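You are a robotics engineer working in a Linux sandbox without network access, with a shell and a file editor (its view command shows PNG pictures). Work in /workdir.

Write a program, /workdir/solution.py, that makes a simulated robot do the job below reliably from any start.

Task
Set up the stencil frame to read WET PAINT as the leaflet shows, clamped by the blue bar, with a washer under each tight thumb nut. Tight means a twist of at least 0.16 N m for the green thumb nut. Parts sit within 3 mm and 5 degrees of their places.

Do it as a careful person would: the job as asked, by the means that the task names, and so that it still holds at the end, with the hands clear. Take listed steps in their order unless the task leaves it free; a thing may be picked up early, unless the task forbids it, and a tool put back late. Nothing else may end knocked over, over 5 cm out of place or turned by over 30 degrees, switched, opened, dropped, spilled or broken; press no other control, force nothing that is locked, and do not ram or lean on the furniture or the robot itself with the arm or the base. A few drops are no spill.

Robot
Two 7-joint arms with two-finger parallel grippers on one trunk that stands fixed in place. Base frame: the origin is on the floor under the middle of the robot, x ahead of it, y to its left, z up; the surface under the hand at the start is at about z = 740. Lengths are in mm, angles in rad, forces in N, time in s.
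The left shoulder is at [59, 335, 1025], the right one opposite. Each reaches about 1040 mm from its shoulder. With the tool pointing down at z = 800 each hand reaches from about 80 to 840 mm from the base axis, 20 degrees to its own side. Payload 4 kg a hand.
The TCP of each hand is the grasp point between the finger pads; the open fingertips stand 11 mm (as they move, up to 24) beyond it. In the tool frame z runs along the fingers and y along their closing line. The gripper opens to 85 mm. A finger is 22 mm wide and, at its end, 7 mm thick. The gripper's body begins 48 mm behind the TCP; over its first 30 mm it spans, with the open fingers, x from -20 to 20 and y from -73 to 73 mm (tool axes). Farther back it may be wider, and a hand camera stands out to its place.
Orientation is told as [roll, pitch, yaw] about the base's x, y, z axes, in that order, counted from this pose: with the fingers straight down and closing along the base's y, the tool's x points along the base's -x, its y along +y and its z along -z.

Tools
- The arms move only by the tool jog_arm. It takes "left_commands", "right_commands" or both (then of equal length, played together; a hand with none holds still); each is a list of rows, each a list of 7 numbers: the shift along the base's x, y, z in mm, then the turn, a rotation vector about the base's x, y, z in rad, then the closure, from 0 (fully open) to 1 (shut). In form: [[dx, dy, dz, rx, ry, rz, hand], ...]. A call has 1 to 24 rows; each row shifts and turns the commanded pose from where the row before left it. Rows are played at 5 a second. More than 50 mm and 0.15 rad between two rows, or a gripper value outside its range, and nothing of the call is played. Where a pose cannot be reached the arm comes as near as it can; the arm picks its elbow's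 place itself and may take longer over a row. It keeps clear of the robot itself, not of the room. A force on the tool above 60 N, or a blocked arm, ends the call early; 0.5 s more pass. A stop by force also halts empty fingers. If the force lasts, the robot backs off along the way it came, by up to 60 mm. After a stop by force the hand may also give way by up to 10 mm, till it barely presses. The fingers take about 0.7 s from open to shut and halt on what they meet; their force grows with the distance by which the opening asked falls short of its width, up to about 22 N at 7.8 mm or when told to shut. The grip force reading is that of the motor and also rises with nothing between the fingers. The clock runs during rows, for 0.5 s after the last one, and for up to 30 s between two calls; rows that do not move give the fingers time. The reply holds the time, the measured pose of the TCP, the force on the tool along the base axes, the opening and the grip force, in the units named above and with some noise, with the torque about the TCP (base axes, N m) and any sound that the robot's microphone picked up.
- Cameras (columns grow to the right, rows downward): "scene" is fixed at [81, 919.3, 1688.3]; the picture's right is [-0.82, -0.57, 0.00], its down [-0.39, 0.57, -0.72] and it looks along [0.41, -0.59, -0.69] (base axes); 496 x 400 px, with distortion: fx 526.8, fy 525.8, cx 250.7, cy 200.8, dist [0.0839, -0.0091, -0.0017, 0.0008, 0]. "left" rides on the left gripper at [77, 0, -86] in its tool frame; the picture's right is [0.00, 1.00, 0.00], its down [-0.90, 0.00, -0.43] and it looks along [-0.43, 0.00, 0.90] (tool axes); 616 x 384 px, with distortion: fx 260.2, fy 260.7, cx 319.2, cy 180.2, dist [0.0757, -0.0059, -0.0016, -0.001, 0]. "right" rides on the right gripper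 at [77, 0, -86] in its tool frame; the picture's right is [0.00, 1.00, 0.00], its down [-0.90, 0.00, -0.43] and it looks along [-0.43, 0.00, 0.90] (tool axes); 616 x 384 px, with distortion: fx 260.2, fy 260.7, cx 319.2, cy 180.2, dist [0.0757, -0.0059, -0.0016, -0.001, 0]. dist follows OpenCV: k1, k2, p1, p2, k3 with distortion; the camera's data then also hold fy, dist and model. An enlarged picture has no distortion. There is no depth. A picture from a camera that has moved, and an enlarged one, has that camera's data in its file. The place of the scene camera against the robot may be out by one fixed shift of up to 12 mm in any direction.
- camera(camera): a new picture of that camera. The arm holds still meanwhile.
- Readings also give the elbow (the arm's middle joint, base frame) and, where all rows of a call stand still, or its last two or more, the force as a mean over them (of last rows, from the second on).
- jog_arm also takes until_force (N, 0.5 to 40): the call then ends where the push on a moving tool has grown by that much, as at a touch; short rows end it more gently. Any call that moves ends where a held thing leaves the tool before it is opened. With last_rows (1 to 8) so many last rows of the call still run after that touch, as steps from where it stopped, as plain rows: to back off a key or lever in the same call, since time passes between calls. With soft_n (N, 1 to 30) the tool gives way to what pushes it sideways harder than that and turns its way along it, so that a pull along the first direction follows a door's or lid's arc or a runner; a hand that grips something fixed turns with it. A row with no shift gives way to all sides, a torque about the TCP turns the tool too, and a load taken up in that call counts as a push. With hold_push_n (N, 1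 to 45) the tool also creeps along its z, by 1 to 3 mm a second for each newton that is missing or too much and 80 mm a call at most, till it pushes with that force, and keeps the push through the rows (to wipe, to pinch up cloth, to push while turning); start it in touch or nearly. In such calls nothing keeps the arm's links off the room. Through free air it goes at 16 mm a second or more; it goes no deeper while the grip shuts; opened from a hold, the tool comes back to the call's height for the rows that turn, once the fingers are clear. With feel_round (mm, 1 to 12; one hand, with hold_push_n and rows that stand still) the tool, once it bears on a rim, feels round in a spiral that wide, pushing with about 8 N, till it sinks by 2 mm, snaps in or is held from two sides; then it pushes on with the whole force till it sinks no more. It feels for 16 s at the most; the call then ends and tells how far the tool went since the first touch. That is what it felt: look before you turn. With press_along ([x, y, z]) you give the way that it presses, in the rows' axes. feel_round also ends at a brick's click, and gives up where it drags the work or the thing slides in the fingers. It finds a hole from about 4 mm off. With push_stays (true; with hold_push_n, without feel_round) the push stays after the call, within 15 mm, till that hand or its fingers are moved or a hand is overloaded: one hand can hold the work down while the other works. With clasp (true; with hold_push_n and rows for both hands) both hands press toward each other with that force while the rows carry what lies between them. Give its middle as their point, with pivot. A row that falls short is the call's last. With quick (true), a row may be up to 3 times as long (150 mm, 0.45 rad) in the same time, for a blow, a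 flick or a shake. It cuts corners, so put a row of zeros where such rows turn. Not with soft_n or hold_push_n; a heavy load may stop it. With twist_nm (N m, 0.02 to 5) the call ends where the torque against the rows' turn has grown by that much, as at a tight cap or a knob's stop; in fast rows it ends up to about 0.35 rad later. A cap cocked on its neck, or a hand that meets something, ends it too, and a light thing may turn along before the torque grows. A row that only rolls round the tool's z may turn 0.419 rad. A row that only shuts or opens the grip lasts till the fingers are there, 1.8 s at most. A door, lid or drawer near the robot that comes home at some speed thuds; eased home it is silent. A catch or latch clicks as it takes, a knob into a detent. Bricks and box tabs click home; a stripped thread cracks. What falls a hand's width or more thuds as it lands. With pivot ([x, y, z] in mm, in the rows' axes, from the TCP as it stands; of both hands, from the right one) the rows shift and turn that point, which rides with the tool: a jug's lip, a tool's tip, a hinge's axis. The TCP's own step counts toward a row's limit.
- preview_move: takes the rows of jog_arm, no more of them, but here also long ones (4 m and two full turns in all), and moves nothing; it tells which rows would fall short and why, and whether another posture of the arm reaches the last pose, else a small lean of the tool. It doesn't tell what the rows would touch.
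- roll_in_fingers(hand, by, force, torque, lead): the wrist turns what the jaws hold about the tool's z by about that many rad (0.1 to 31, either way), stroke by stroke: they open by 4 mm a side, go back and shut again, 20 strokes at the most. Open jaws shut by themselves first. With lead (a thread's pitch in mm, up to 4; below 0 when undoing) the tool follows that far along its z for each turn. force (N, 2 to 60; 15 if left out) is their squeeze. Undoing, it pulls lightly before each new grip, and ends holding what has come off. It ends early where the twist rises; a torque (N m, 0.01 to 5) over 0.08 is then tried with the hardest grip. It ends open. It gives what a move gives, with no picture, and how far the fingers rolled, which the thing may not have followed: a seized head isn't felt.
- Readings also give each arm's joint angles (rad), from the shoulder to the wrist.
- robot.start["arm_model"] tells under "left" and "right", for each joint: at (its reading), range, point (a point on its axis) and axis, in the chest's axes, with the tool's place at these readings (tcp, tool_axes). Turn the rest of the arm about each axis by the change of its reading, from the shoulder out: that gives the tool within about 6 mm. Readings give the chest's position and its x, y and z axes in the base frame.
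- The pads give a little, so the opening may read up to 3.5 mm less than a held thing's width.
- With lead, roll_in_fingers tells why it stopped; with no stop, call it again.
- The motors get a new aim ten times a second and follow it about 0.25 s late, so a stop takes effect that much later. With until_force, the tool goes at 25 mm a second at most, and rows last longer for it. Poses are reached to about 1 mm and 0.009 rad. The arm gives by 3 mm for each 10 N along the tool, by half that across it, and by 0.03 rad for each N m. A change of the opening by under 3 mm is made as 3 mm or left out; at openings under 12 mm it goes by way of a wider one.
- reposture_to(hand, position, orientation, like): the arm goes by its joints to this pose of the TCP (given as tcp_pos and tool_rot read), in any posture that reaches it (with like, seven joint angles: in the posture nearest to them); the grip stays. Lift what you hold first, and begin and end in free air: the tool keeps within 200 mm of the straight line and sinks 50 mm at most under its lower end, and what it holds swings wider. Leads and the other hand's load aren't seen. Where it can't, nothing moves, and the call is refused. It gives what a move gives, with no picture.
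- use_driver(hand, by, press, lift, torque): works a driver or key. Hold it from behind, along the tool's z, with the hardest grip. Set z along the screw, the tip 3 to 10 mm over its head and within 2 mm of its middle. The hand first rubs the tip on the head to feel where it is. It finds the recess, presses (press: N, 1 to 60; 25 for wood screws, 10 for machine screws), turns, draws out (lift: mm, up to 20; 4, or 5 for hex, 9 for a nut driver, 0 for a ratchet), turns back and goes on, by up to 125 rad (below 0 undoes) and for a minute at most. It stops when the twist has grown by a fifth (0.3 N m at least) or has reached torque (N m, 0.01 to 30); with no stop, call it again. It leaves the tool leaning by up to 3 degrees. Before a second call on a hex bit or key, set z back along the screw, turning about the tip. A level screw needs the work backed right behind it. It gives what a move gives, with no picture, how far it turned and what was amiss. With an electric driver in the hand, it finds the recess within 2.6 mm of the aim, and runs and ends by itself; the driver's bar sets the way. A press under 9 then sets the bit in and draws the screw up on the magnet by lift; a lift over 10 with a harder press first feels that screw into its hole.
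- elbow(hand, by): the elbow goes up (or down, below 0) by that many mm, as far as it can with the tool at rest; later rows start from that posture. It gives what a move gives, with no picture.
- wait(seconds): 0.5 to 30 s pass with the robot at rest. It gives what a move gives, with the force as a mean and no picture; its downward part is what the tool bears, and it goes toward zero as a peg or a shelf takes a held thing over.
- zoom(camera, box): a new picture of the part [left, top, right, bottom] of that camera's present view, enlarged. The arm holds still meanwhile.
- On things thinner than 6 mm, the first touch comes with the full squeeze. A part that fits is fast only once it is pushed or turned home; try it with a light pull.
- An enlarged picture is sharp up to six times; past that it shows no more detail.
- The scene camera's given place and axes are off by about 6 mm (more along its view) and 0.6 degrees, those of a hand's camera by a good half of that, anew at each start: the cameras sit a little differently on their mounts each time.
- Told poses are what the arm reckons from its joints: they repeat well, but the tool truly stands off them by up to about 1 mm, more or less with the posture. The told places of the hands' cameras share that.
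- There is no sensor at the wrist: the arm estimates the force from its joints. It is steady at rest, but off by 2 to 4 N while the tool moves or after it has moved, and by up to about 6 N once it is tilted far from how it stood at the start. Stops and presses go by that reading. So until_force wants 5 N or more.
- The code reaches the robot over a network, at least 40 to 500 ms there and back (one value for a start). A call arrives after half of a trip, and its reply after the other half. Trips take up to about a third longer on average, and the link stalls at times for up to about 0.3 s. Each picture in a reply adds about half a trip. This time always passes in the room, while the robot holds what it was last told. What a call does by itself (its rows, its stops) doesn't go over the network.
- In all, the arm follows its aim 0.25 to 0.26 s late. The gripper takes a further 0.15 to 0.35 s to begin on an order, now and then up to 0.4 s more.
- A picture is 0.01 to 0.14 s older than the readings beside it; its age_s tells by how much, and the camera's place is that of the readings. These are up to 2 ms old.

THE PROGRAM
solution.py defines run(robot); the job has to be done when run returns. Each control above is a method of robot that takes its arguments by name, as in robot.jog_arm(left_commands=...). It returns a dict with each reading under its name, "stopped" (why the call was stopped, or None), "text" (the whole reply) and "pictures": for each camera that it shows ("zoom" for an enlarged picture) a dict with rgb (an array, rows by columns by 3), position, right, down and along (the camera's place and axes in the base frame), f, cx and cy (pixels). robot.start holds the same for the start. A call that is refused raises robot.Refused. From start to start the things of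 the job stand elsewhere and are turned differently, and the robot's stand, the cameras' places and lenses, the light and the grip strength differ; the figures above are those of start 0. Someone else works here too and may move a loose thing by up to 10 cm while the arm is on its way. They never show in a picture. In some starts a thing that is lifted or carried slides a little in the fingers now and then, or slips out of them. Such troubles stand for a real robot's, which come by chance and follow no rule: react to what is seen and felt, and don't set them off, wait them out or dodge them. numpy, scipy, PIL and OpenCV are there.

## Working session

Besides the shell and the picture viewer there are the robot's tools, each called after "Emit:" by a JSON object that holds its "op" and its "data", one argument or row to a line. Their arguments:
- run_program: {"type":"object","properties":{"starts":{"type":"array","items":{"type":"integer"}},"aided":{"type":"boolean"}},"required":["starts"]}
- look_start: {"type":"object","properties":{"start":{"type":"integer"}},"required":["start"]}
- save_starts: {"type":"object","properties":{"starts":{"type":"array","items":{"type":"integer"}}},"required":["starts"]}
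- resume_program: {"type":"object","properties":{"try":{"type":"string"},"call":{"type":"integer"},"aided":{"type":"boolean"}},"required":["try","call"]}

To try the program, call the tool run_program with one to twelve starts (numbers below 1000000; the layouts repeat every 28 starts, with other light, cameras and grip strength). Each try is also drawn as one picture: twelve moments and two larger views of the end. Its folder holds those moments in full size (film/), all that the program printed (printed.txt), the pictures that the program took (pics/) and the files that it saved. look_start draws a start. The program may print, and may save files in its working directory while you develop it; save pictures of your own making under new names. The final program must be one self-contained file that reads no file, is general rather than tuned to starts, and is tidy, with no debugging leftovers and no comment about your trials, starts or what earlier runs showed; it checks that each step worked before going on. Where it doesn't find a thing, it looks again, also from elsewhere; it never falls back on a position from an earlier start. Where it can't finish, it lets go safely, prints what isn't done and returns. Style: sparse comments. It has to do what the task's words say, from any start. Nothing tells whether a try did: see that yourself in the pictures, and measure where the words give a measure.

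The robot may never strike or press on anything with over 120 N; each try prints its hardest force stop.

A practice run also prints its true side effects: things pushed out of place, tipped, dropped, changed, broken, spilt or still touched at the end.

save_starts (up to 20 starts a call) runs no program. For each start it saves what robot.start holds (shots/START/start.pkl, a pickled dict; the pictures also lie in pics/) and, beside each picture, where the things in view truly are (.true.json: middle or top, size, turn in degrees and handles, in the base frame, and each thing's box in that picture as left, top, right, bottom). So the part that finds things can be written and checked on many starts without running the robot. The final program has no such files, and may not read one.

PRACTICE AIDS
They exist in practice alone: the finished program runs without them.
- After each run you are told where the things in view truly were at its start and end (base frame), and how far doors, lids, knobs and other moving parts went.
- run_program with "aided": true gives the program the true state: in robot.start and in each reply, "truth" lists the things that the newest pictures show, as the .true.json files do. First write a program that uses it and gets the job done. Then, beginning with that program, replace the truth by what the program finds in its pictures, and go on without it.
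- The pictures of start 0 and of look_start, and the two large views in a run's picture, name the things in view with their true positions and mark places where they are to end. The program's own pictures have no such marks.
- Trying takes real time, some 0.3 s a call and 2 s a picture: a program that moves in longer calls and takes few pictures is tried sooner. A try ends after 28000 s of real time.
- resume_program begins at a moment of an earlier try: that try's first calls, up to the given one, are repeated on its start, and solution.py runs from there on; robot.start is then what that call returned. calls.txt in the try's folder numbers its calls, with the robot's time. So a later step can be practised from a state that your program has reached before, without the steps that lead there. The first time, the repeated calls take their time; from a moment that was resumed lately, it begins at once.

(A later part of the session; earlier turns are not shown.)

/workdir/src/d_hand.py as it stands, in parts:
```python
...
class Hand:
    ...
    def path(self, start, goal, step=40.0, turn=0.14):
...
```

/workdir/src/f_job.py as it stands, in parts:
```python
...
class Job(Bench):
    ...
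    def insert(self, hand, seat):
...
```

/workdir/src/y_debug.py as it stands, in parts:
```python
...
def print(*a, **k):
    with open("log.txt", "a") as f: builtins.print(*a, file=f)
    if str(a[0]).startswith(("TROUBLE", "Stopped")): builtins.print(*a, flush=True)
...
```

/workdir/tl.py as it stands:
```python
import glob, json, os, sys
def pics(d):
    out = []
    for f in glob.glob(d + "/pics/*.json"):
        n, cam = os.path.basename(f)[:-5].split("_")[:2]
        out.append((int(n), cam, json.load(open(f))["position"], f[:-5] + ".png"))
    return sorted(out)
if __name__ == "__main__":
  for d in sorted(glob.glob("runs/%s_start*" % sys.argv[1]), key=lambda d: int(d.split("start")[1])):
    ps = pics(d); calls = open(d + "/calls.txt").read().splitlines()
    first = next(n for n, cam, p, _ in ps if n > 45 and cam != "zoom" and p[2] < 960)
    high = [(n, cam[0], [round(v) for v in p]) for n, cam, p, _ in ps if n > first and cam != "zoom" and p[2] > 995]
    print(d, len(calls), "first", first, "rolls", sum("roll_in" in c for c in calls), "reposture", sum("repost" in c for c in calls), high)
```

```bash
cd /workdir && sed -n 900,1721p solution.py
```

```text
        for part in self.parts:
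            if part.seat is not None:
                part.T = T @ part.seat

    def see_frame(self, hand, views, load=(), lengthwise=True):
        """The frame's pose in close views of it; without lengthwise, its place along its length is kept."""
        shape, best = self.frame_edges(), None
        solids = [solid for part in self.parts if part.fallen() for solid in part.solids()] + list(load)
        below = pose(apply(inv(hand.frame), hand.T[:3, 3]) * (1, 0, 0))
        spread = [3 if lengthwise else 0.01, 3, 0.6, 0.005, 0.005, 0.015]
        for shift in (0, -4, 4) if lengthwise else (0,):
            found = fit(shape, views, hand.frame @ pose((shift, 0, 0)), spread, (5, 3, 2, 1.2, 1), solids, below)
            if best is None or found.quality > best.quality + 0.03:
                best = found
        if best.quality < (0.4 if self.frame_found else 0.6):
            raise FrameLost("the frame isn't where it was")
        self.frame_moved(hand, best.T)
        return best.T

    def find_frame(self, hand):
        """Search for the frame from one high place after another."""
        shape = self.frame_edges(with_pins=False)
        known = next((each.frame for each in (hand, self.other(hand)) if each.frame is not None), None)
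        places = [(x, y * hand.side) for x, y in ((440, 100), (560, 100), (440, 330), (440, -80), (330, 0))]
        spread = [8, 8, 0.5 if hand.calibrated else 6, 0.005, 0.005, 0.03]
        yaws = np.radians(np.arange(0, 360, 2.0))
        if known is not None:
            places.insert(0, (min(known[0, 3] - 70, 540), hand.side * max(hand.side * known[1, 3], -110)))
            yaws = yaw_of(known) + np.radians(np.arange(-60, 60, 2.0))
        hand.opening = 0.0
        for x, y in places:
            self.travel(hand, hand.upright((x, y, 1010), 0.5))
            view = hand.look()
            if not hand.calibrated:
                colour = np.median(view.picture["rgb"][:200, 100:520].reshape(-1, 3), axis=0)
                hand.tint = view.tint = colour / colour.mean()
            for _, T in search(shape, view, (x + 80, y, BENCH), 330, 4.0, yaws)[:2]:
                found = fit(shape, [view], T, spread, (10, 7, 4, 2.5, 2))
                if found.quality > 0.75 and found.seen > 0.3:
                    return found.T
        raise Trouble("the stencil frame is nowhere to be seen")

    def calibrate(self, hand):
        """Find how the camera sits on the hand, from views of the frame with the wrist rolled."""
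        frame = self.find_frame(hand)
        spots = apply(frame, [(u, 0, 0) for u in (-150, 150)])
        spot = spots[norm(spots - hand.shoulder, axis=1).argmin()]
        views = [hand.view]
        for roll in (0.6, 2.2, 3.8, 5.4):
            self.travel(hand, hand.upright((*spot[:2], 890), roll))
            views.append(hand.look())
        frame[2, 3] = BENCH
        found = fit(FRAME, views, frame, [8, 8, 0.3, 0.005, 0.005, 0.03, 5, 5, 5, 0.01, 0.01, 0.01],
                    (14, 10, 7, 4, 2.5, 1.5, 1, 1))
        if found.quality < 0.75:
            raise Trouble("the %s camera can't be checked against the frame" % hand.name)
        hand.mount, hand.calibrated = found.mount, True
        hand.frame = pose((*found.T[:2, 3], BENCH), yaw_of(found.T))

    # -------- the parts

    def examine(self, hand, shape, place, radius, solids, yaws=ALL_YAWS):
        """The part of this shape near the place in the hand's last view, or None. A nut may lie in any way,
        a rest stands for the washer on it, and a stencil whose letter can't be read comes with a question mark."""
        def best_of(shape, view, place, radius, step, yaws):
            options = search(shape, view, place, radius, step, [0.0] if shape.round else yaws, solids)
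            return [(shape, T) for score, T in options[:1] if score > 0.25]

        view, starts = hand.view, best_of(shape, hand.view, place, radius, 1.5, yaws)
        if not starts:
            return None
        place, yaw = starts[0][1][:3, 3], yaw_of(starts[0][1])
        if shape is not STENCIL or norm(view.T[:3, 3] - place) > 240:
            view = hand.zoom(place + 8 * UP, 55 if shape is STENCIL else 35)
        if shape is REST:
            yaws = yaw + grid([0, PI / 2], ALL_YAWS[:5] / 2 - 0.09).sum(1)
            starts = best_of(REST, view, place, 5, 0.8, yaws) or starts
        elif shape is NUT:
            starts = [start for each in NUTS for start in best_of(each, view, place, 14, 1.0, ALL_YAWS[::3])] or starts
        found = fit_lying(starts, view, hand.frame, solids, (4, 2.5, 1.5, 1))
        if found.quality < (0.75 if shape is WASHER else 0.6) or found.seen < 0.45:
            return None
        if shape is STENCIL:
            return Part(shape, found.T, read_letter(view, found.T, solids) or "?")
        if shape is WASHER:
            return self.bare_washer(view, found) if looks_steel(view, found.T) else None
        on_top = search(WASHER, view, found.T[:3, 3] + 16 * UP, 9, 0.5, [yaw_of(found.T)]) if shape is REST else []
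        for _, T in on_top[:1]:
            washer = fit(WASHER, [view], T, [2, 2, 0.4, 0.004, 0.004, 0.001], (1.5, 1, 0.7))
            if washer.quality > (0.55 if looks_steel(view, washer.T) else 0.8):
                return Part(WASHER, washer.T, rest=found.T)
        return Part(found.shape, found.T)

    def bare_washer(self, view, found):
        """A washer that is off its ridge: on the foot of a rest, on the bench, or on one of this job's things."""
        foot = pose(nearer(found.T, view, BENCH + REST.level - found.T[2, 3])[:3, 3])
        if any(part.shape is REST and box_gap(foot[:3, 3], part.T, REST.boxes[0]) < 1 for part in self.parts):
            return Part(WASHER, foot, floor=foot[2, 3])
        washer = Part(WASHER, found.T)
        borne = any(box_gap(found.T[:3, 3], *solid) < 15 for solid in self.obstacles())
        return washer if not washer.fallen() or (borne and found.quality > 0.85) else None

    def examine_bar(self, hand, place, radius):
        view = hand.view
        for _, T in search(BAR, view, place, radius, 4.0, np.radians(np.arange(0, 180, 1.5)))[:1]:
            for _, T in search(BAR, view, T[:3, 3], 30, 2.0, yaw_of(T) + np.radians(np.arange(-2, 2.1, 0.5)))[:1]:
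                found = fit_lying([(BAR, T)], view, hand.frame, (), (8, 5, 3, 2))
                ends = apply(found.T, [(u, 0, 12) for u in (-178, -214, 178, 214)])
                shown = view.shows(ends).reshape(2, 2).all(1)
                blue = view.sample("blue", view.project(ends)[None]).reshape(2, 2)[shown]
                if found.quality > 0.76 and found.seen > 0.6 and shown.any() and (blue[:, 0] > blue[:, 1] + 0.3).all():
                    return Part(BAR, found.T)
        return None

    def in_range(self, place):
        """Whether the place is on this job's part of the bench."""
        off = place - self.hands[0].frame[:3, 3]
        return norm(off) < 560 and off[0] > -350

    def missing(self):
        keys = [part.key for part in self.parts]
        return [key for key in set(NEEDED) if keys.count(key) < NEEDED.count(key)]

    def is_known_stencil(self, T):
        return any(part.shape is STENCIL and offset(part.T, T) < 15 for part in self.parts)

    def record(self, part):
        if part.shape is STENCIL and self.is_known_stencil(part.T):
            return
        letters = [key for key in self.missing() if len(key) == 1]
        if part.shape is STENCIL and (part.key == "?" or part.fallen()) and len(letters) == 1:
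            part = Part(STENCIL, part.T, letters[0])
        on_stud = any(box_gap(part.T[:3, 3], self.hands[0].frame, stud) < 1 for stud in FRAME.boxes[2:])
        if part.key != "?" and not on_stud:
            self.parts = [known for known in self.parts if known.seat is not None or known.family != part.family
                          or apart(known.T, part.T) > 20] + [part]

    def scan(self, hand, sought=None):
        """Take a wide view and record the parts in it that aren't known yet."""
        chart = Chart(hand.look(), hand.frame)
        for shape, colour, size in ((STENCIL, "yellow", 36), (REST, "wood", 28), (NUT, "green", 24)):
            for place in chart.patches(colour, size, self.solids()):
                if self.in_range(place) and not any(box_gap(place + 2 * UP, *solid) < 5 for solid in self.solids()):
                    part = self.examine(hand, shape, place, 30, self.seated_solids(shape))
                    if part:
                        self.record(part)
        if sought == "washer":
            round_ones = [part.solids()[0] for part in self.parts if part.key in ("washer", "nut")]
            for _, T in search(WASHER, hand.view, np.r_[hand.T[:2, 3], BENCH], 260, 1.5, [0.0], round_ones):
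                wanted = sought in self.missing() and self.in_range(T[:3, 3])
                part = wanted and self.examine(hand, WASHER, T[:3, 3], 3, round_ones)
                if part:
                    self.record(part)
        if "bar" in self.missing():
            part = self.examine_bar(hand, np.r_[hand.T[:2, 3], BENCH], 300)
            if part:
                self.record(part)
        return chart

    def survey(self, hand, aside=0.0, sought=None):
        """Scan the hand's side of the bench, and map the leaflets."""
        far, near = (560, -0.3), (380, 0.0)
        stops = {"left": ((far, 380), (near, 380), (near, 100), (far, 100)), "right": ((far, -230), (near, -230))}
        for (x, lean), y in stops[hand.name]:
            self.travel(hand, hand.upright((x - abs(aside) / 2, y + aside, 1030), 0.4 + abs(aside) / 200, (0, lean, 0)))
            self.charts.append(self.scan(hand, sought))
            self.leaflets = Leaflets(self.charts)

    def sift(self, letter, views, place):
        """Pick out a stencil that lies on others, where its colour doesn't set it off; True if it is there."""
        shape = lettered(letter)
        starts = [nearer(T, view, height) for view in views
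                  for _, T in search(shape, view, place + 12 * UP, 90, 1.5, ALL_YAWS)[:4] for height in (-9, 1, 11)]
        fits = [fit(shape, views, T, [4, 4, 6, 0.15, 0.15, 0.08], (5, 4, 3, 2, 1.5, 1)) for T in starts]
        for found in sorted(fits, key=lambda option: -option.quality):
            plate = apply(found.T, box_points(PLATE, 6))
            yellow = np.mean([view.sample("yellow", view.project(plate)[None]) for view in views])
            if min(found.quality, found.seen, yellow) > 0.6 and not self.is_known_stencil(found.T):
                self.parts.append(Part(STENCIL, found.T, letter, heaped=True))
                return True
        return False

    def look_round(self, key, T):
        """Look for a part from three sides of the pose; True once it is found."""
        place, hands, spin, views = np.r_[T[:2, 3], BENCH], self.hands, None, []
        height, across = (270, T[:3, 0]) if key == "bar" else (200, np.zeros(3))
        for _ in range(3):
            hand, goal = self.vantage(place, (15, 0, height), hands, spin, across)
            hand.opening = 0.0
            self.travel(hand, goal)
            self.scan(hand, key)
            if key not in self.missing():
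                return True
            hands, spin = [hand], (hand.roll + 2.1) % (2 * PI)
            views.append(hand.zoom(place + 15 * UP, 75))
        return len(key) == 1 and self.sift(key, views, place)

    def hunt(self, key, last=None):
        """Look for a part: round the pose in which it last was, on the stencils near that, then all over the bench."""
        if key == "washer":  # a rest that seemed empty gets another look
            self.parts = [part for part in self.parts if part.shape is not REST]
        spots = [] if last is None else [last]
        if spots and len(key) == 1:
            for T in sorted((part.T for part in self.parts if part.shape is STENCIL), key=lambda T: apart(T, last)):
                if apart(T, last) < 190 and all(apart(T, spot) > 55 for spot in spots):
                    spots.append(T)
        if any(self.look_round(key, spot) for spot in spots):
            return
        for aside, hand in product((80, -80), self.hands):
            self.survey(hand, aside, key)
            if key not in self.missing():
                return
        raise Trouble("the %s is nowhere to be seen" % name_of(key))

# ---------------------------------------------------------------- doing the job

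# pinch: the gripped point; beyond: how far the fingertips pass it; floor: the least height of their corners;
# swings: the tool's leans about the closing line, the best first; room: the gap wanted round the fingers.
# The fingertips ride up over a washer on a bare top, so that is taken with the corners of a steeply leaning hand.
Handling = namedtuple("Handling", "width opening pinch beyond floor yaws swings room", defaults=(4.0,))
SWINGS, LOW_SWING, HIGH_SWING = (0, -0.1, 0.1, -0.2, 0.2, -0.35, 0.35, -0.5, 0.5), -0.62, 1.0
HANDLING = {
    "stencil": Handling(2.0, 14.0, (0, LIP_V, 10), 5.5, 4.5, (0, PI), SWINGS),
    "bar": Handling(15.0, 27.0, (0, 0, 8), 3.5, 4.0, (0, PI), SWINGS[:3]),
    "washer": Handling(20.0, 31.0, (0, 0, 1), 4.5, -8.0, (-PI / 2, PI / 2), SWINGS),
    "bare washer": Handling(19.0, 27.0, (0, 0, 0), 9.4, 1.0, ALL_YAWS[::3], (HIGH_SWING,), 20.0),
    "nut": Handling(25.6, 38.0, (0, 0, 11), 7.0, 3.0, ALL_YAWS[::6], SWINGS),
    "nut on its side": Handling(25.6, 38.0, (0, 0, 13), 7.0, 3.0, (0, PI), (HIGH_SWING, 0.75, 0.5, 0.25, 0, -0.25)),
    "nut on its top": Handling(25.6, 38.0, (0, 0, 5), 10.5, 2.5, ALL_YAWS[::3], (HIGH_SWING, 0.85)),
}
# The points that have to meet their pins.
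HOLES = {"stencil": [(-10, PIN_V, 0), (10, PIN_V, 0), (0, LIP_V, 0)], "bar": [(-STUD_U, 0, 0), (STUD_U, 0, 0)],
         "washer": [(0, 0, 0)], "nut": [(0, 0, 0)]}
BAR_TOP, NUT_START = FRAME_TOP + 14, STUD_TOP - 10
NUT_SEAT = BAR_TOP + 2
NUT_WAIT = NUT_SEAT + 1  # a nut that bears alone levers the bar's other end up
SNUG, TIGHT, FIRM = 0.1, 0.21, 0.36
TRIES = 24
Plan = namedtuple("Plan", "cost hand grasp grip")


@lru_cache(maxsize=None)
def grasps(kind):
    """Tool poses in the part's axes: cost, the pose to close at, and the pose that the pads then give."""
    how = HANDLING[kind]
    skews = (0, -0.25, 0.25) if kind == "washer" else (0,)
    shifts = {"stencil": (0, -6, 6), "bar": (0, -15, 15)}.get(kind, (0,))
    sides = (0, -3.5, 3.5) if kind in ("stencil", "bar") else (0,)
    cants = (0, -0.07, 0.07, -0.14, 0.14) if kind == "stencil" else (0,)
    tips = grid([-11, 11], [-how.opening / 2 - 5, how.opening / 2 + 5], [tip_reach(how.opening)])
    back = DOWN @ pose((0, 0, how.beyond - tip_reach(how.width)))
    options = []
    for yaw, skew, shift, side, swing, cant in product(how.yaws, skews, shifts, sides, how.swings, cants):
        pinch = pose(np.add(how.pinch, (shift, 0, 0)), yaw + skew)
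        grasp = pinch @ pose((0, side, 0), lean=(cant, swing, 0)) @ back
        square = pinch @ pose(lean=(0, swing, 0)) @ back
< truncated lines 257-524 >
...e((0, LIP_V, 0)), [1.5, 0.7, 0.2, 0.06, 0.004, 0.03]
            starts.append(seat @ about @ pose(lean=(0.1, 0, 0)) @ inv(about))
            solids += [(frame @ seat @ pose((u, PIN_V, 0)), ((-2.5, -2.5, 0), (2.5, 2.5, 8))) for u in (-10, 10)]
        else:
            spread = {"bar": [1, 1, 0.6, 0.004, 0.002, 0.004], "washer": [1.5, 1.5, 0.2, 0.01, 0.01, 0.001],
                      "nut": [0.1, 0.1, 3, 0.01, 0.01, 0.001]}[shape.name]
            solids += [(frame, box) for box in FRAME.boxes[2:]]
            if shape is not BAR:
                views = [hand.zoom(apply(frame @ seat, (0, 0, 8 * (shape is NUT))), 22)]
            if shape is NUT:
                starts += [raised(seat, z - seat[2, 3]) for z in (NUT_SEAT, NUT_START)]
        found = max((fit(shape, views, frame @ start, spread, (3, 2, 1.5, 1), solids, about) for start in starts),
                    key=lambda option: option.quality)
        return inv(frame) @ found.T if found.quality > 0.6 else None

    def sits(self, hand, part, seat):
        """Look whether the part is in its seat; of the bar, the end near the hand."""
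        at, holes = self.see_seated(hand, part, seat), HOLES[part.shape.name]
        if at is None:
            return False
        miss = apply(at, holes) - apply(seat, holes)
        if part.shape is BAR:
            miss = miss[[norm(apply(hand.frame @ seat, holes) - hand.T[:3, 3], axis=1).argmin()]]
        return abs(miss[:, :2]).max() < 2.7 and miss[:, 2].max() < (5 if part.shape is BAR else 3.5)

    def check(self, part, seat, hand=None):
        """Look at the seat, with the given hand from where it stands; a part that is in it is recorded as seated."""
        if part.shape is BAR:
            for each in self.hands:
                self.watch_stud(each)
        elif hand is None:
            hand, seat = self.hover(part.shape, seat)
        if not all(self.sits(each, part, seat) for each in (self.hands if part.shape is BAR else [hand])):
            return False
        if part.rest is not None:
            self.parts.append(Part(REST, part.rest))
        part.seat, part.T, part.rest = seat, self.hands[0].frame @ seat, None
        self.parts = [known for known in self.parts if known is not part] + [part]
        return True

    # -------- putting

    def line_up(self, hand, seat, within):
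        """Bring the held part to a pose in the frame, looking till it is there."""
        holes = HOLES[hand.part.shape.name]
        for attempt in range(5):
            frame = self.measure(hand)
            miss = apply(inv(frame) @ hand.T @ hand.grip, holes) - apply(seat, holes)
            goal = frame @ seat @ inv(hand.grip)
            if hand.part.kind == "bare washer" and tilt_of(hand.T @ hand.grip) < 0.22:  # it goes on a little aslant
                goal = shifted(hand.T, (frame @ seat - hand.T @ hand.grip)[:3, 3])
            if lean_of(goal) > lean_limit(hand.part.shape) + 0.15 or not hand.reaches(goal, 3):
                raise Trouble("the %s has turned too far in the fingers" % hand.part.name)
            level = abs(miss[:, 2]).max() < (2.5 if hand.part.shape is BAR else 1.3)
            if level and norm(miss[:, :2], axis=1).max() < within * (1 + 0.25 * attempt):
                return goal
            if abs(miss).max() > 3:
                hand.move(goal, step=10, turn=0.04, until_force=12)
            hand.settle(goal, apply(hand.grip, holes))
            if within > 1.5:
                return goal
        raise Trouble("the %s won't line up" % hand.part.name)

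    def insert(self, hand, seat):
        part, holes = hand.part, HOLES[hand.part.shape.name]
        is_bar = part.shape is BAR
        above = raised(seat, (PIN_TOP if part.shape is STENCIL else STUD_TOP) + (6 if is_bar else 2.2) - seat[2, 3])
        # A stencil comes down a little way off its neighbour, till it is past the neighbour's lip.
        aside = sum(3 * np.sign(seat[0, 3] - other.seat[0, 3]) for other in self.seated(STENCIL)
                    if part.shape is STENCIL and apart(seat, other.seat) < 1.5 * PITCH)
        high = shifted(above, (aside, 0, 10))
        self.travel(hand, hand.frame @ raised(high, max(0, CRUISE + 12 * is_bar - BENCH - high[2, 3])) @ inv(hand.grip))
        if is_bar:
            self.watch_stud(self.other(hand))
        hand.move(raised(self.line_up(hand, high, 9), -10), step=4, until_force=7)
        for _ in range(4):
            goal = self.line_up(hand, above, 0.55)
            drop = above[2, 3] - seat[2, 3] + (-2.5 if is_bar else 0.3)
            hand.sink(drop, 6, 7)
            if part.shape is STENCIL:
                if self.sits(hand, part, seat):
                    return
            else:
                miss = apply(inv(self.measure(hand)) @ hand.T @ hand.grip, holes) - apply(seat, holes)
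                if miss[:, 2].max() < (15 if is_bar else 5.5) and abs(miss[:, :2]).max() < 3.5:
                    return
            hand.rise(goal[2, 3] + 2 - hand.T[2, 3])
        raise Trouble("the %s won't go on" % part.name)

    def release(self, hand, seat):
        """Let go, and look whether the part has stayed in its seat."""
        part = hand.part
        part.T = hand.T @ hand.grip
        self.lose(part)
        hand.open(HANDLING[part.shape.name].opening)
        if part.shape is NUT:
            self.roll(hand, seat, 2 * PI * (NUT_START - NUT_WAIT))
            seat = raised(seat, NUT_WAIT - NUT_START)
        hand.rise(32)
        if not self.check(part, seat, hand):
            raise Trouble("the %s isn't in its seat" % part.name)
        self.lost.remove(part)

    def free_spot(self, part):
        """The nearest bare place beside the frame that both hands reach."""
        frame = self.hands[0].frame
        spots = grid(np.arange(280, 680, 15), frame[1, 3] + np.arange(-300, 300, 15), [BENCH])
        for hand in self.hands:
            spots = spots[norm(spots + (0, 0, 330) - hand.shoulder, axis=1) < hand.span - 60]
        outline = brim(circle(0, 0, 42, 16), 0)[:, :3]
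        if part.shape is BAR:
            outline = box_points(((-202, -8, 0), (202, 8, 0)), 20)
        points = spots[:, None] + outline @ frame[:3, :3].T
        room = np.min([box_gap(points, *solid) for solid in self.obstacles(part)], axis=(0, 2))
        cost = norm(spots - part.T[:3, 3], axis=1) + 100 * np.maximum(0, 25 - room)
        return pose(spots[cost.argmin()], yaw_of(frame))

    def set_down(self, hand):
        """Lay the held part on a free place: a washer on its rest, a tipped nut as upright as can be."""
        part = hand.part
        place = self.free_spot(part) if part.rest is None else raised(part.rest, 16)
        level, points = inv(hand.grip), np.vstack([finger_points(hand.width), hand.load(), hand_points(hand.width)])
        if part.tipped:
            level = righted(part.shape, hand.grip)[1]
            level = shifted(level, -np.r_[(level @ hand.grip)[:2, 3], apply(level, points)[:, 2].min() + 6])

        def cost(T):
            room = min(box_gap(apply(T, points), *solid).min() for solid in self.obstacles(part))
            cramped = part.rest is None and min(room, self.headroom(hand, T)) < 5
            return (100 * (not hand.reaches(raised(T, 30))) + 50 * cramped
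                    + abs(hand.angles(T)[2] - hand.angles(hand.T)[2]) / 4 + 2 * abs(T[1, 1]) * (part.shape is STENCIL))

        count = 2 if part.shape is BAR or part.rest is not None else 16
        goal = min((place @ pose(yaw=2 * PI * k / count) @ level for k in range(count)), key=cost)
        self.travel(hand, raised(goal, 16))
        hand.move(raised(goal, -1), step=5, until_force=7)
        self.lose(part)
        hand.open(HANDLING[part.kind].opening)
        hand.rise(40)

    # -------- the nuts

    def roll(self, hand, seat, by, torque=TIGHT):
        """Turn the nut between the open fingers down its stud; True if it has reached the torque."""
        stud = (hand.frame @ seat)[:2, 3]
        for _ in range(8):
            hand.settle(tool((*stud, hand.T[2, 3]), yaw_of(hand.T @ DOWN)), within=0.6, tries=4)
            reply = self.robot.roll_in_fingers(hand=hand.name, by=float(min(by, 31)), lead=1.0, torque=torque)
            stop, by = hand.read(reply), by - reply["fingers rolled"]
            if stop and "torque asked for" in stop:
                return True
            if stop and "nothing" in stop:
                raise Trouble("the nut isn't between the fingers")
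            if by < 0.5:
                break
        return False

    def screw(self, nut, torque):
        """Turn a nut that is on its stud down to the torque; with none, to just short of its washer."""
        hand, seat = self.hover(NUT, nut.seat)
        at = self.see_seated(hand, nut, seat)
        if at is None:
            self.lose(nut)
            raise Trouble("the nut isn't on its stud")
        height, end = np.clip(at[2, 3], NUT_SEAT, NUT_START), NUT_SEAT if torque else NUT_WAIT
        goal = raised(hand.frame @ seat @ grasps("nut")[0][2], height - seat[2, 3])
        hand.settle(raised(goal, 24), within=0.7, tries=4)
        if hand.move(goal, step=6, until_force=8) and hand.T[2, 3] > goal[2, 3] + 2.5:
            raise Trouble("the fingers came down on the nut")
        reached = self.roll(hand, seat, max(1, 2 * PI * (height - end + (3 if torque else 0))), torque or TIGHT)
        for _ in range(3 if torque == TIGHT else 0):  # the torque is only estimated, so go well past it
            self.roll(hand, seat, 1.2, FIRM)
        hand.rise(32)
        at = self.see_seated(hand, nut, raised(seat, end - seat[2, 3]))
        if at is None or at[2, 3] > end + 1.8 or (torque and not reached):
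            raise Trouble("the nut isn't down tight")
        nut.seat = raised(seat, end - seat[2, 3])
        return True

    # -------- the steps

    def relocate_frame(self):
        hand = min(self.hands, key=lambda each: 1000 * bool(each.part) - each.side * each.frame[1, 3])
        found = self.find_frame(hand)
        for each in self.hands:
            each.frame = found
        self.frame_moved(hand, found)
        self.frame_lost, self.frame_found = False, True

    def note_slips(self):
        for hand in self.hands:
            if hand.part and hand.slipped():
                self.lose(hand.part)
                hand.part = None

    def recover(self):
        """Get back to a known bench, and to empty hands unless it is only the frame that has moved."""
        self.note_slips()
        if self.frame_lost:
            self.relocate_frame()
            if not self.lost:
                return
        for hand in self.hands:
            if hand.part:
                self.set_down(hand)
        while self.lost or (self.doubted and not self.setbacks):
            if not self.lost:
                self.lose(self.doubted.pop())
            part = self.lost[-1]
            seats = [seat for key, seat in self.open_steps()
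                     if key == part.key and apart(self.hands[0].frame @ seat, part.T) < 30]
            if part.key in self.missing() and not any(self.check(part, seat) for seat in seats):
                self.hunt(part.key, part.T)
            self.lost.pop()

    def fetch(self, key, seat):
        """Take a part for the seat; returns the hand that holds it, or None if the part had to be slid first."""
        if not self.loose(key) or (key == "washer" and key in self.missing()):  # the far washer is hard to take
            self.hunt(key)
        goal = self.hands[0].frame @ seat
        part = min(self.loose(key), key=lambda each: apart(each.T, goal) - 1000 * each.fallen())
        plan = self.plan(part, seat)
        shift = self.way_out(part, seat, plan.cost - 90 if plan else 400)
        if shift is not None:
            self.drag(part, shift)
            return None
        if plan is None:
            self.lose(part)
            raise Trouble("the %s is out of reach" % part.name)
        if part.shape is STENCIL and part.fallen():  # lifting it may unseat those that it lies on
            self.doubted = [other for other in self.seated(STENCIL)
                            if other in self.doubted or apart(other.T, part.T) < 70]
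        self.tried.append((plan.hand, part.T @ plan.grasp))
        self.pick(part, plan)
        return plan.hand

    def place(self, count):
        """Work on the first open seat; True once so many seats are filled."""
        for key, seat in self.open_steps(count)[:1]:
            hand = next((each for each in self.hands if each.part), None) or self.fetch(key, seat)
            ready = hand and hand.part.key == key and not hand.part.tipped
            option = ready and self.seat_for(hand, hand.part.shape, hand.grip, seat)
            if option:
                self.insert(hand, option[1])
                self.release(hand, option[1])
        return not self.open_steps(count)

    def turn_nut(self, index, torque):
        if not self.place(len(self.steps)):
            return False
        nut = sorted(self.seated(NUT), key=lambda part: part.seat[0, 3])[index]
        return (not torque and nut.seat[2, 3] < NUT_WAIT + 0.5) or self.screw(nut, torque)

    def prepare(self, hand):
        if not hand.calibrated:
            self.calibrate(hand)
        self.survey(hand)
        return True

    def persist(self, step, *details):
        """Repeat a step till it has worked, looking again after each setback."""
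        reason, self.frame_found = "it keeps going wrong", False
        for attempt in range(TRIES):
            self.setbacks = attempt
            try:
                self.recover()
                if step(*details):
                    return
            except self.failures as trouble:
                reason, self.frame_lost = trouble, self.frame_lost or isinstance(trouble, FrameLost)
        raise Trouble(reason)

    def stand_back(self):
        """Empty the hands, and take them back to where they began."""
        self.note_slips()
        for action, hand in product((self.set_down, Hand.let_go), self.hands):
            if hand.part:
                with suppress(*self.failures):
                    action(hand)
        for goal, hand in product((Hand.home, Hand.first_pose), self.hands):
            with suppress(*self.failures):
                self.fly(hand, goal(hand))

    def run(self):
        try:
            for hand in self.hands:
                self.persist(self.prepare, hand)
            for count in range(1, len(self.steps) + 1):
                self.persist(self.place, count)
            for index, torque in ((0, 0), (1, 0), (1, SNUG), (0, TIGHT), (1, TIGHT), (0, TIGHT)):
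                self.persist(self.turn_nut, index, torque)
        except Trouble as trouble:
            left = ["placing the " + name_of(key) for key, _ in self.open_steps()] + ["tightening the nuts"]
            print("Stopped: %s. Not done: %s." % (trouble, ", ".join(left)))
        self.stand_back()


def run(robot):
    Job(robot).run()
```

```bash
cd /workdir && cat tl2.py; cat > /tmp/m.py <<'E'
import sys; sys.path.insert(0,'/workdir')
from tl import pics
import cv2, numpy as np
ims=[]
for s,lo,hi in ((64,300,345),(67,55,80)):
    for n,cam,p,f in pics("runs/067_start%d"%s):
        if lo<=n<=hi and cam!='zoom':
            im=cv2.resize(cv2.imread(f),(370,230),interpolation=cv2.INTER_AREA)
            cv2.putText(im,"%d:%d %s %s"%(s,n,cam[0],[int(v) for v in p]),(5,18),0,0.55,(0,0,255),2); ims.append(im)
while len(ims)%5: ims.append(ims[0]*0)
cv2.imwrite('/tmp/a.jpg',np.vstack([np.hstack(ims[i:i+5]) for i in range(0,len(ims),5)]))
print(len(ims))
E
python /tmp/m.py 2>&1 | tail -3; for s in 64 67; do cat runs/067_start$s/printed.txt | head; done
```

```text
from tl import *
import cv2, numpy as np
d, lo, hi = sys.argv[1], int(sys.argv[2]), int(sys.argv[3])
ims = []
for n, cam, p, f in pics(d):
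    if lo <= n <= hi and (len(sys.argv) < 5 or eval(sys.argv[4])):
        im = cv2.resize(cv2.imread(f), (308, 192), interpolation=cv2.INTER_AREA)
        cv2.putText(im, "%d %s z%d" % (n, cam[0], p[2]), (5, 18), 0, 0.6, (0, 0, 255), 2); ims.append(im)
while len(ims) % 6: ims.append(ims[0] * 0)
cv2.imwrite("/tmp/a.jpg", np.vstack([np.hstack(ims[i:i + 6]) for i in range(0, len(ims), 6)]), [cv2.IMWRITE_JPEG_QUALITY, 90]); print(len(ims))
15
```

View /tmp/a.jpg

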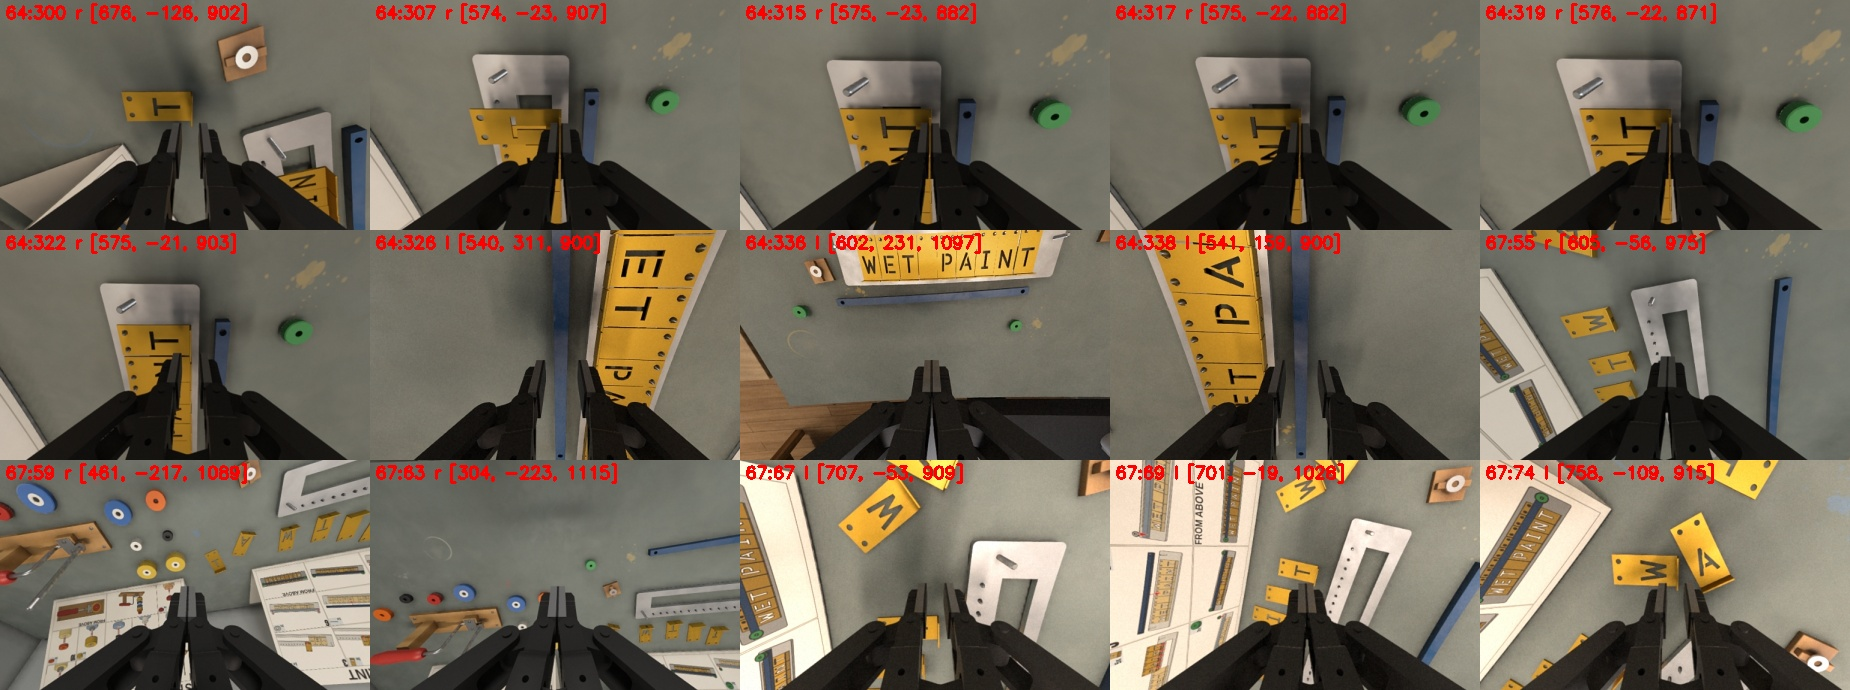

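```bash
cd /workdir && diff sol_059.py sol_067.py | head -330
```

```text
536a537,543
> def looks_steel(view, T):
>     """Whether the face of a washer in this pose is neither coloured nor black."""
>     pixels = view.project(apply(T, brim(circle(0, 0, 6.8, 24), 2)[:, :3]))[None]
>     colours = [view.sample(name, pixels).mean() for name in ("wood", "yellow", "blue", "green")]
>     return max(colours) < 0.5 and view.sample("total", pixels).mean() > 110
> 
> 
738,739c745,746
<     def __init__(self, shape, T, key=None, rest=None, heaped=False):
<         self.shape, self.T, self.rest, self.heaped = shape, T, rest, heaped
---
>     def __init__(self, shape, T, key=None, rest=None, floor=BENCH, heaped=False):
>         self.shape, self.T, self.rest, self.floor, self.heaped = shape, T, rest, floor, heaped
753c760
<         return self.heaped or (self.rest is None and (self.T[2, 3] > BENCH + 3 or tilt_of(self.T) > 0.06))
---
>         return self.heaped or (self.rest is None and (self.T[2, 3] > self.floor + 3 or tilt_of(self.T) > 0.06))
976a984,985
>         if shape is WASHER:
>             return self.bare_washer(view, found) if looks_steel(view, found.T) else None
980c989
<             if washer.quality > 0.55:
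---
>             if washer.quality > (0.55 if looks_steel(view, washer.T) else 0.8):
983a993,1001
>     def bare_washer(self, view, found):
>         """A washer that is off its ridge: on the foot of a rest, on the bench, or on one of this job's things."""
>         foot = pose(nearer(found.T, view, BENCH + REST.level - found.T[2, 3])[:3, 3])
>         if any(part.shape is REST and box_gap(foot[:3, 3], part.T, REST.boxes[0]) < 1 for part in self.parts):
>             return Part(WASHER, foot, floor=foot[2, 3])
>         washer = Part(WASHER, found.T)
>         borne = any(box_gap(found.T[:3, 3], *solid) < 15 for solid in self.obstacles())
>         return washer if not washer.fallen() or (borne and found.quality > 0.85) else None
> 
1099,1101c1117,1119
< # swings: the tool's leans about the closing line, the best first. The fingertips ride up over a washer on a bare
< # top, so that is taken with the corners of a steeply leaning hand.
< Handling = namedtuple("Handling", "width opening pinch beyond floor yaws swings")
---
> # swings: the tool's leans about the closing line, the best first; room: the gap wanted round the fingers.
> # The fingertips ride up over a washer on a bare top, so that is taken with the corners of a steeply leaning hand.
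> Handling = namedtuple("Handling", "width opening pinch beyond floor yaws swings room", defaults=(4.0,))
1107c1125
<     "bare washer": Handling(19.0, 27.0, (0, 0, 0), 9.4, 1.0, ALL_YAWS[::3], (HIGH_SWING,)),
---
>     "bare washer": Handling(19.0, 27.0, (0, 0, 0), 9.4, 1.0, ALL_YAWS[::3], (HIGH_SWING,), 20.0),
1119c1137
< TRIES = 10
---
> TRIES = 24
1184c1202
<         return self.dice.uniform(0, 10 * max(0, self.setbacks - 1))
---
>         return self.dice.uniform(0, 10 * np.clip(self.setbacks - 1, 0, 3))
1214c1232
<             room = min([box_gap(apply(T, points), *solid).min() for solid in near], default=9)
---
>             room = min([box_gap(apply(T, points), *solid).min() for solid in near], default=how.room)
1217c1235
<             base += max(0, 20 - headroom) + 7 * max(0, 4 - room)
---
>             base += max(0, 20 - headroom) + 7 * max(0, how.room - room)
1254c1272
<         part.shape, part.T, part.rest = now.shape, now.T, now.rest
---
>         part.shape, part.T, part.rest, part.floor = now.shape, now.T, now.rest, now.floor
1268a1287
>             hand.move(raised(goal, -1))
1313a1333,1338
> 
>         def cramp(aside):
>             tips = apply(T, finger_points(0)) + aside
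>             return norm(aside) + 4 * max(0, 5 - min(box_gap(tips, *solid).min() for solid in self.obstacles()))
> 
>         T = shifted(T, min(grid(np.arange(-8, 9, 2), np.arange(-8, 9, 2), [0]), key=cramp))
1316c1341,1343
<             hand.jog([np.r_[shift / count, 0, 0, 0]] * count)
---
>             # A washer needs a push to follow; one on the foot of a rest would then take the rest along.
>             firm = part.shape is WASHER and apply(hand.T, finger_points(0))[:, 2].min() < BENCH + 4.5
>             hand.jog([np.r_[shift / count, 0, 0, 0]] * count, **({"hold_push_n": 7} if firm else {}))
1444a1472,1473
>             if hand.part.kind == "bare washer" and tilt_of(hand.T @ hand.grip) < 0.22:  # it goes on a little aslant
>                 goal = shifted(hand.T, (frame @ seat - hand.T @ hand.grip)[:3, 3])
1611c1640
<         if not self.loose(key):
---
>         if not self.loose(key) or (key == "washer" and key in self.missing()):  # the far washer is hard to take
1613,1617c1642,1644
<         goal, options = self.hands[0].frame @ seat, []
<         for part in self.loose(key):
<             plan = self.plan(part, seat)
<             options.append(((plan.cost if plan else 400) + apart(part.T, goal) / 10 - 300 * part.fallen(), plan, part))
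<         _, plan, part = cheapest(options)
---
>         goal = self.hands[0].frame @ seat
>         part = min(self.loose(key), key=lambda each: apart(each.T, goal) - 1000 * each.fallen())
>         plan = self.plan(part, seat)
```

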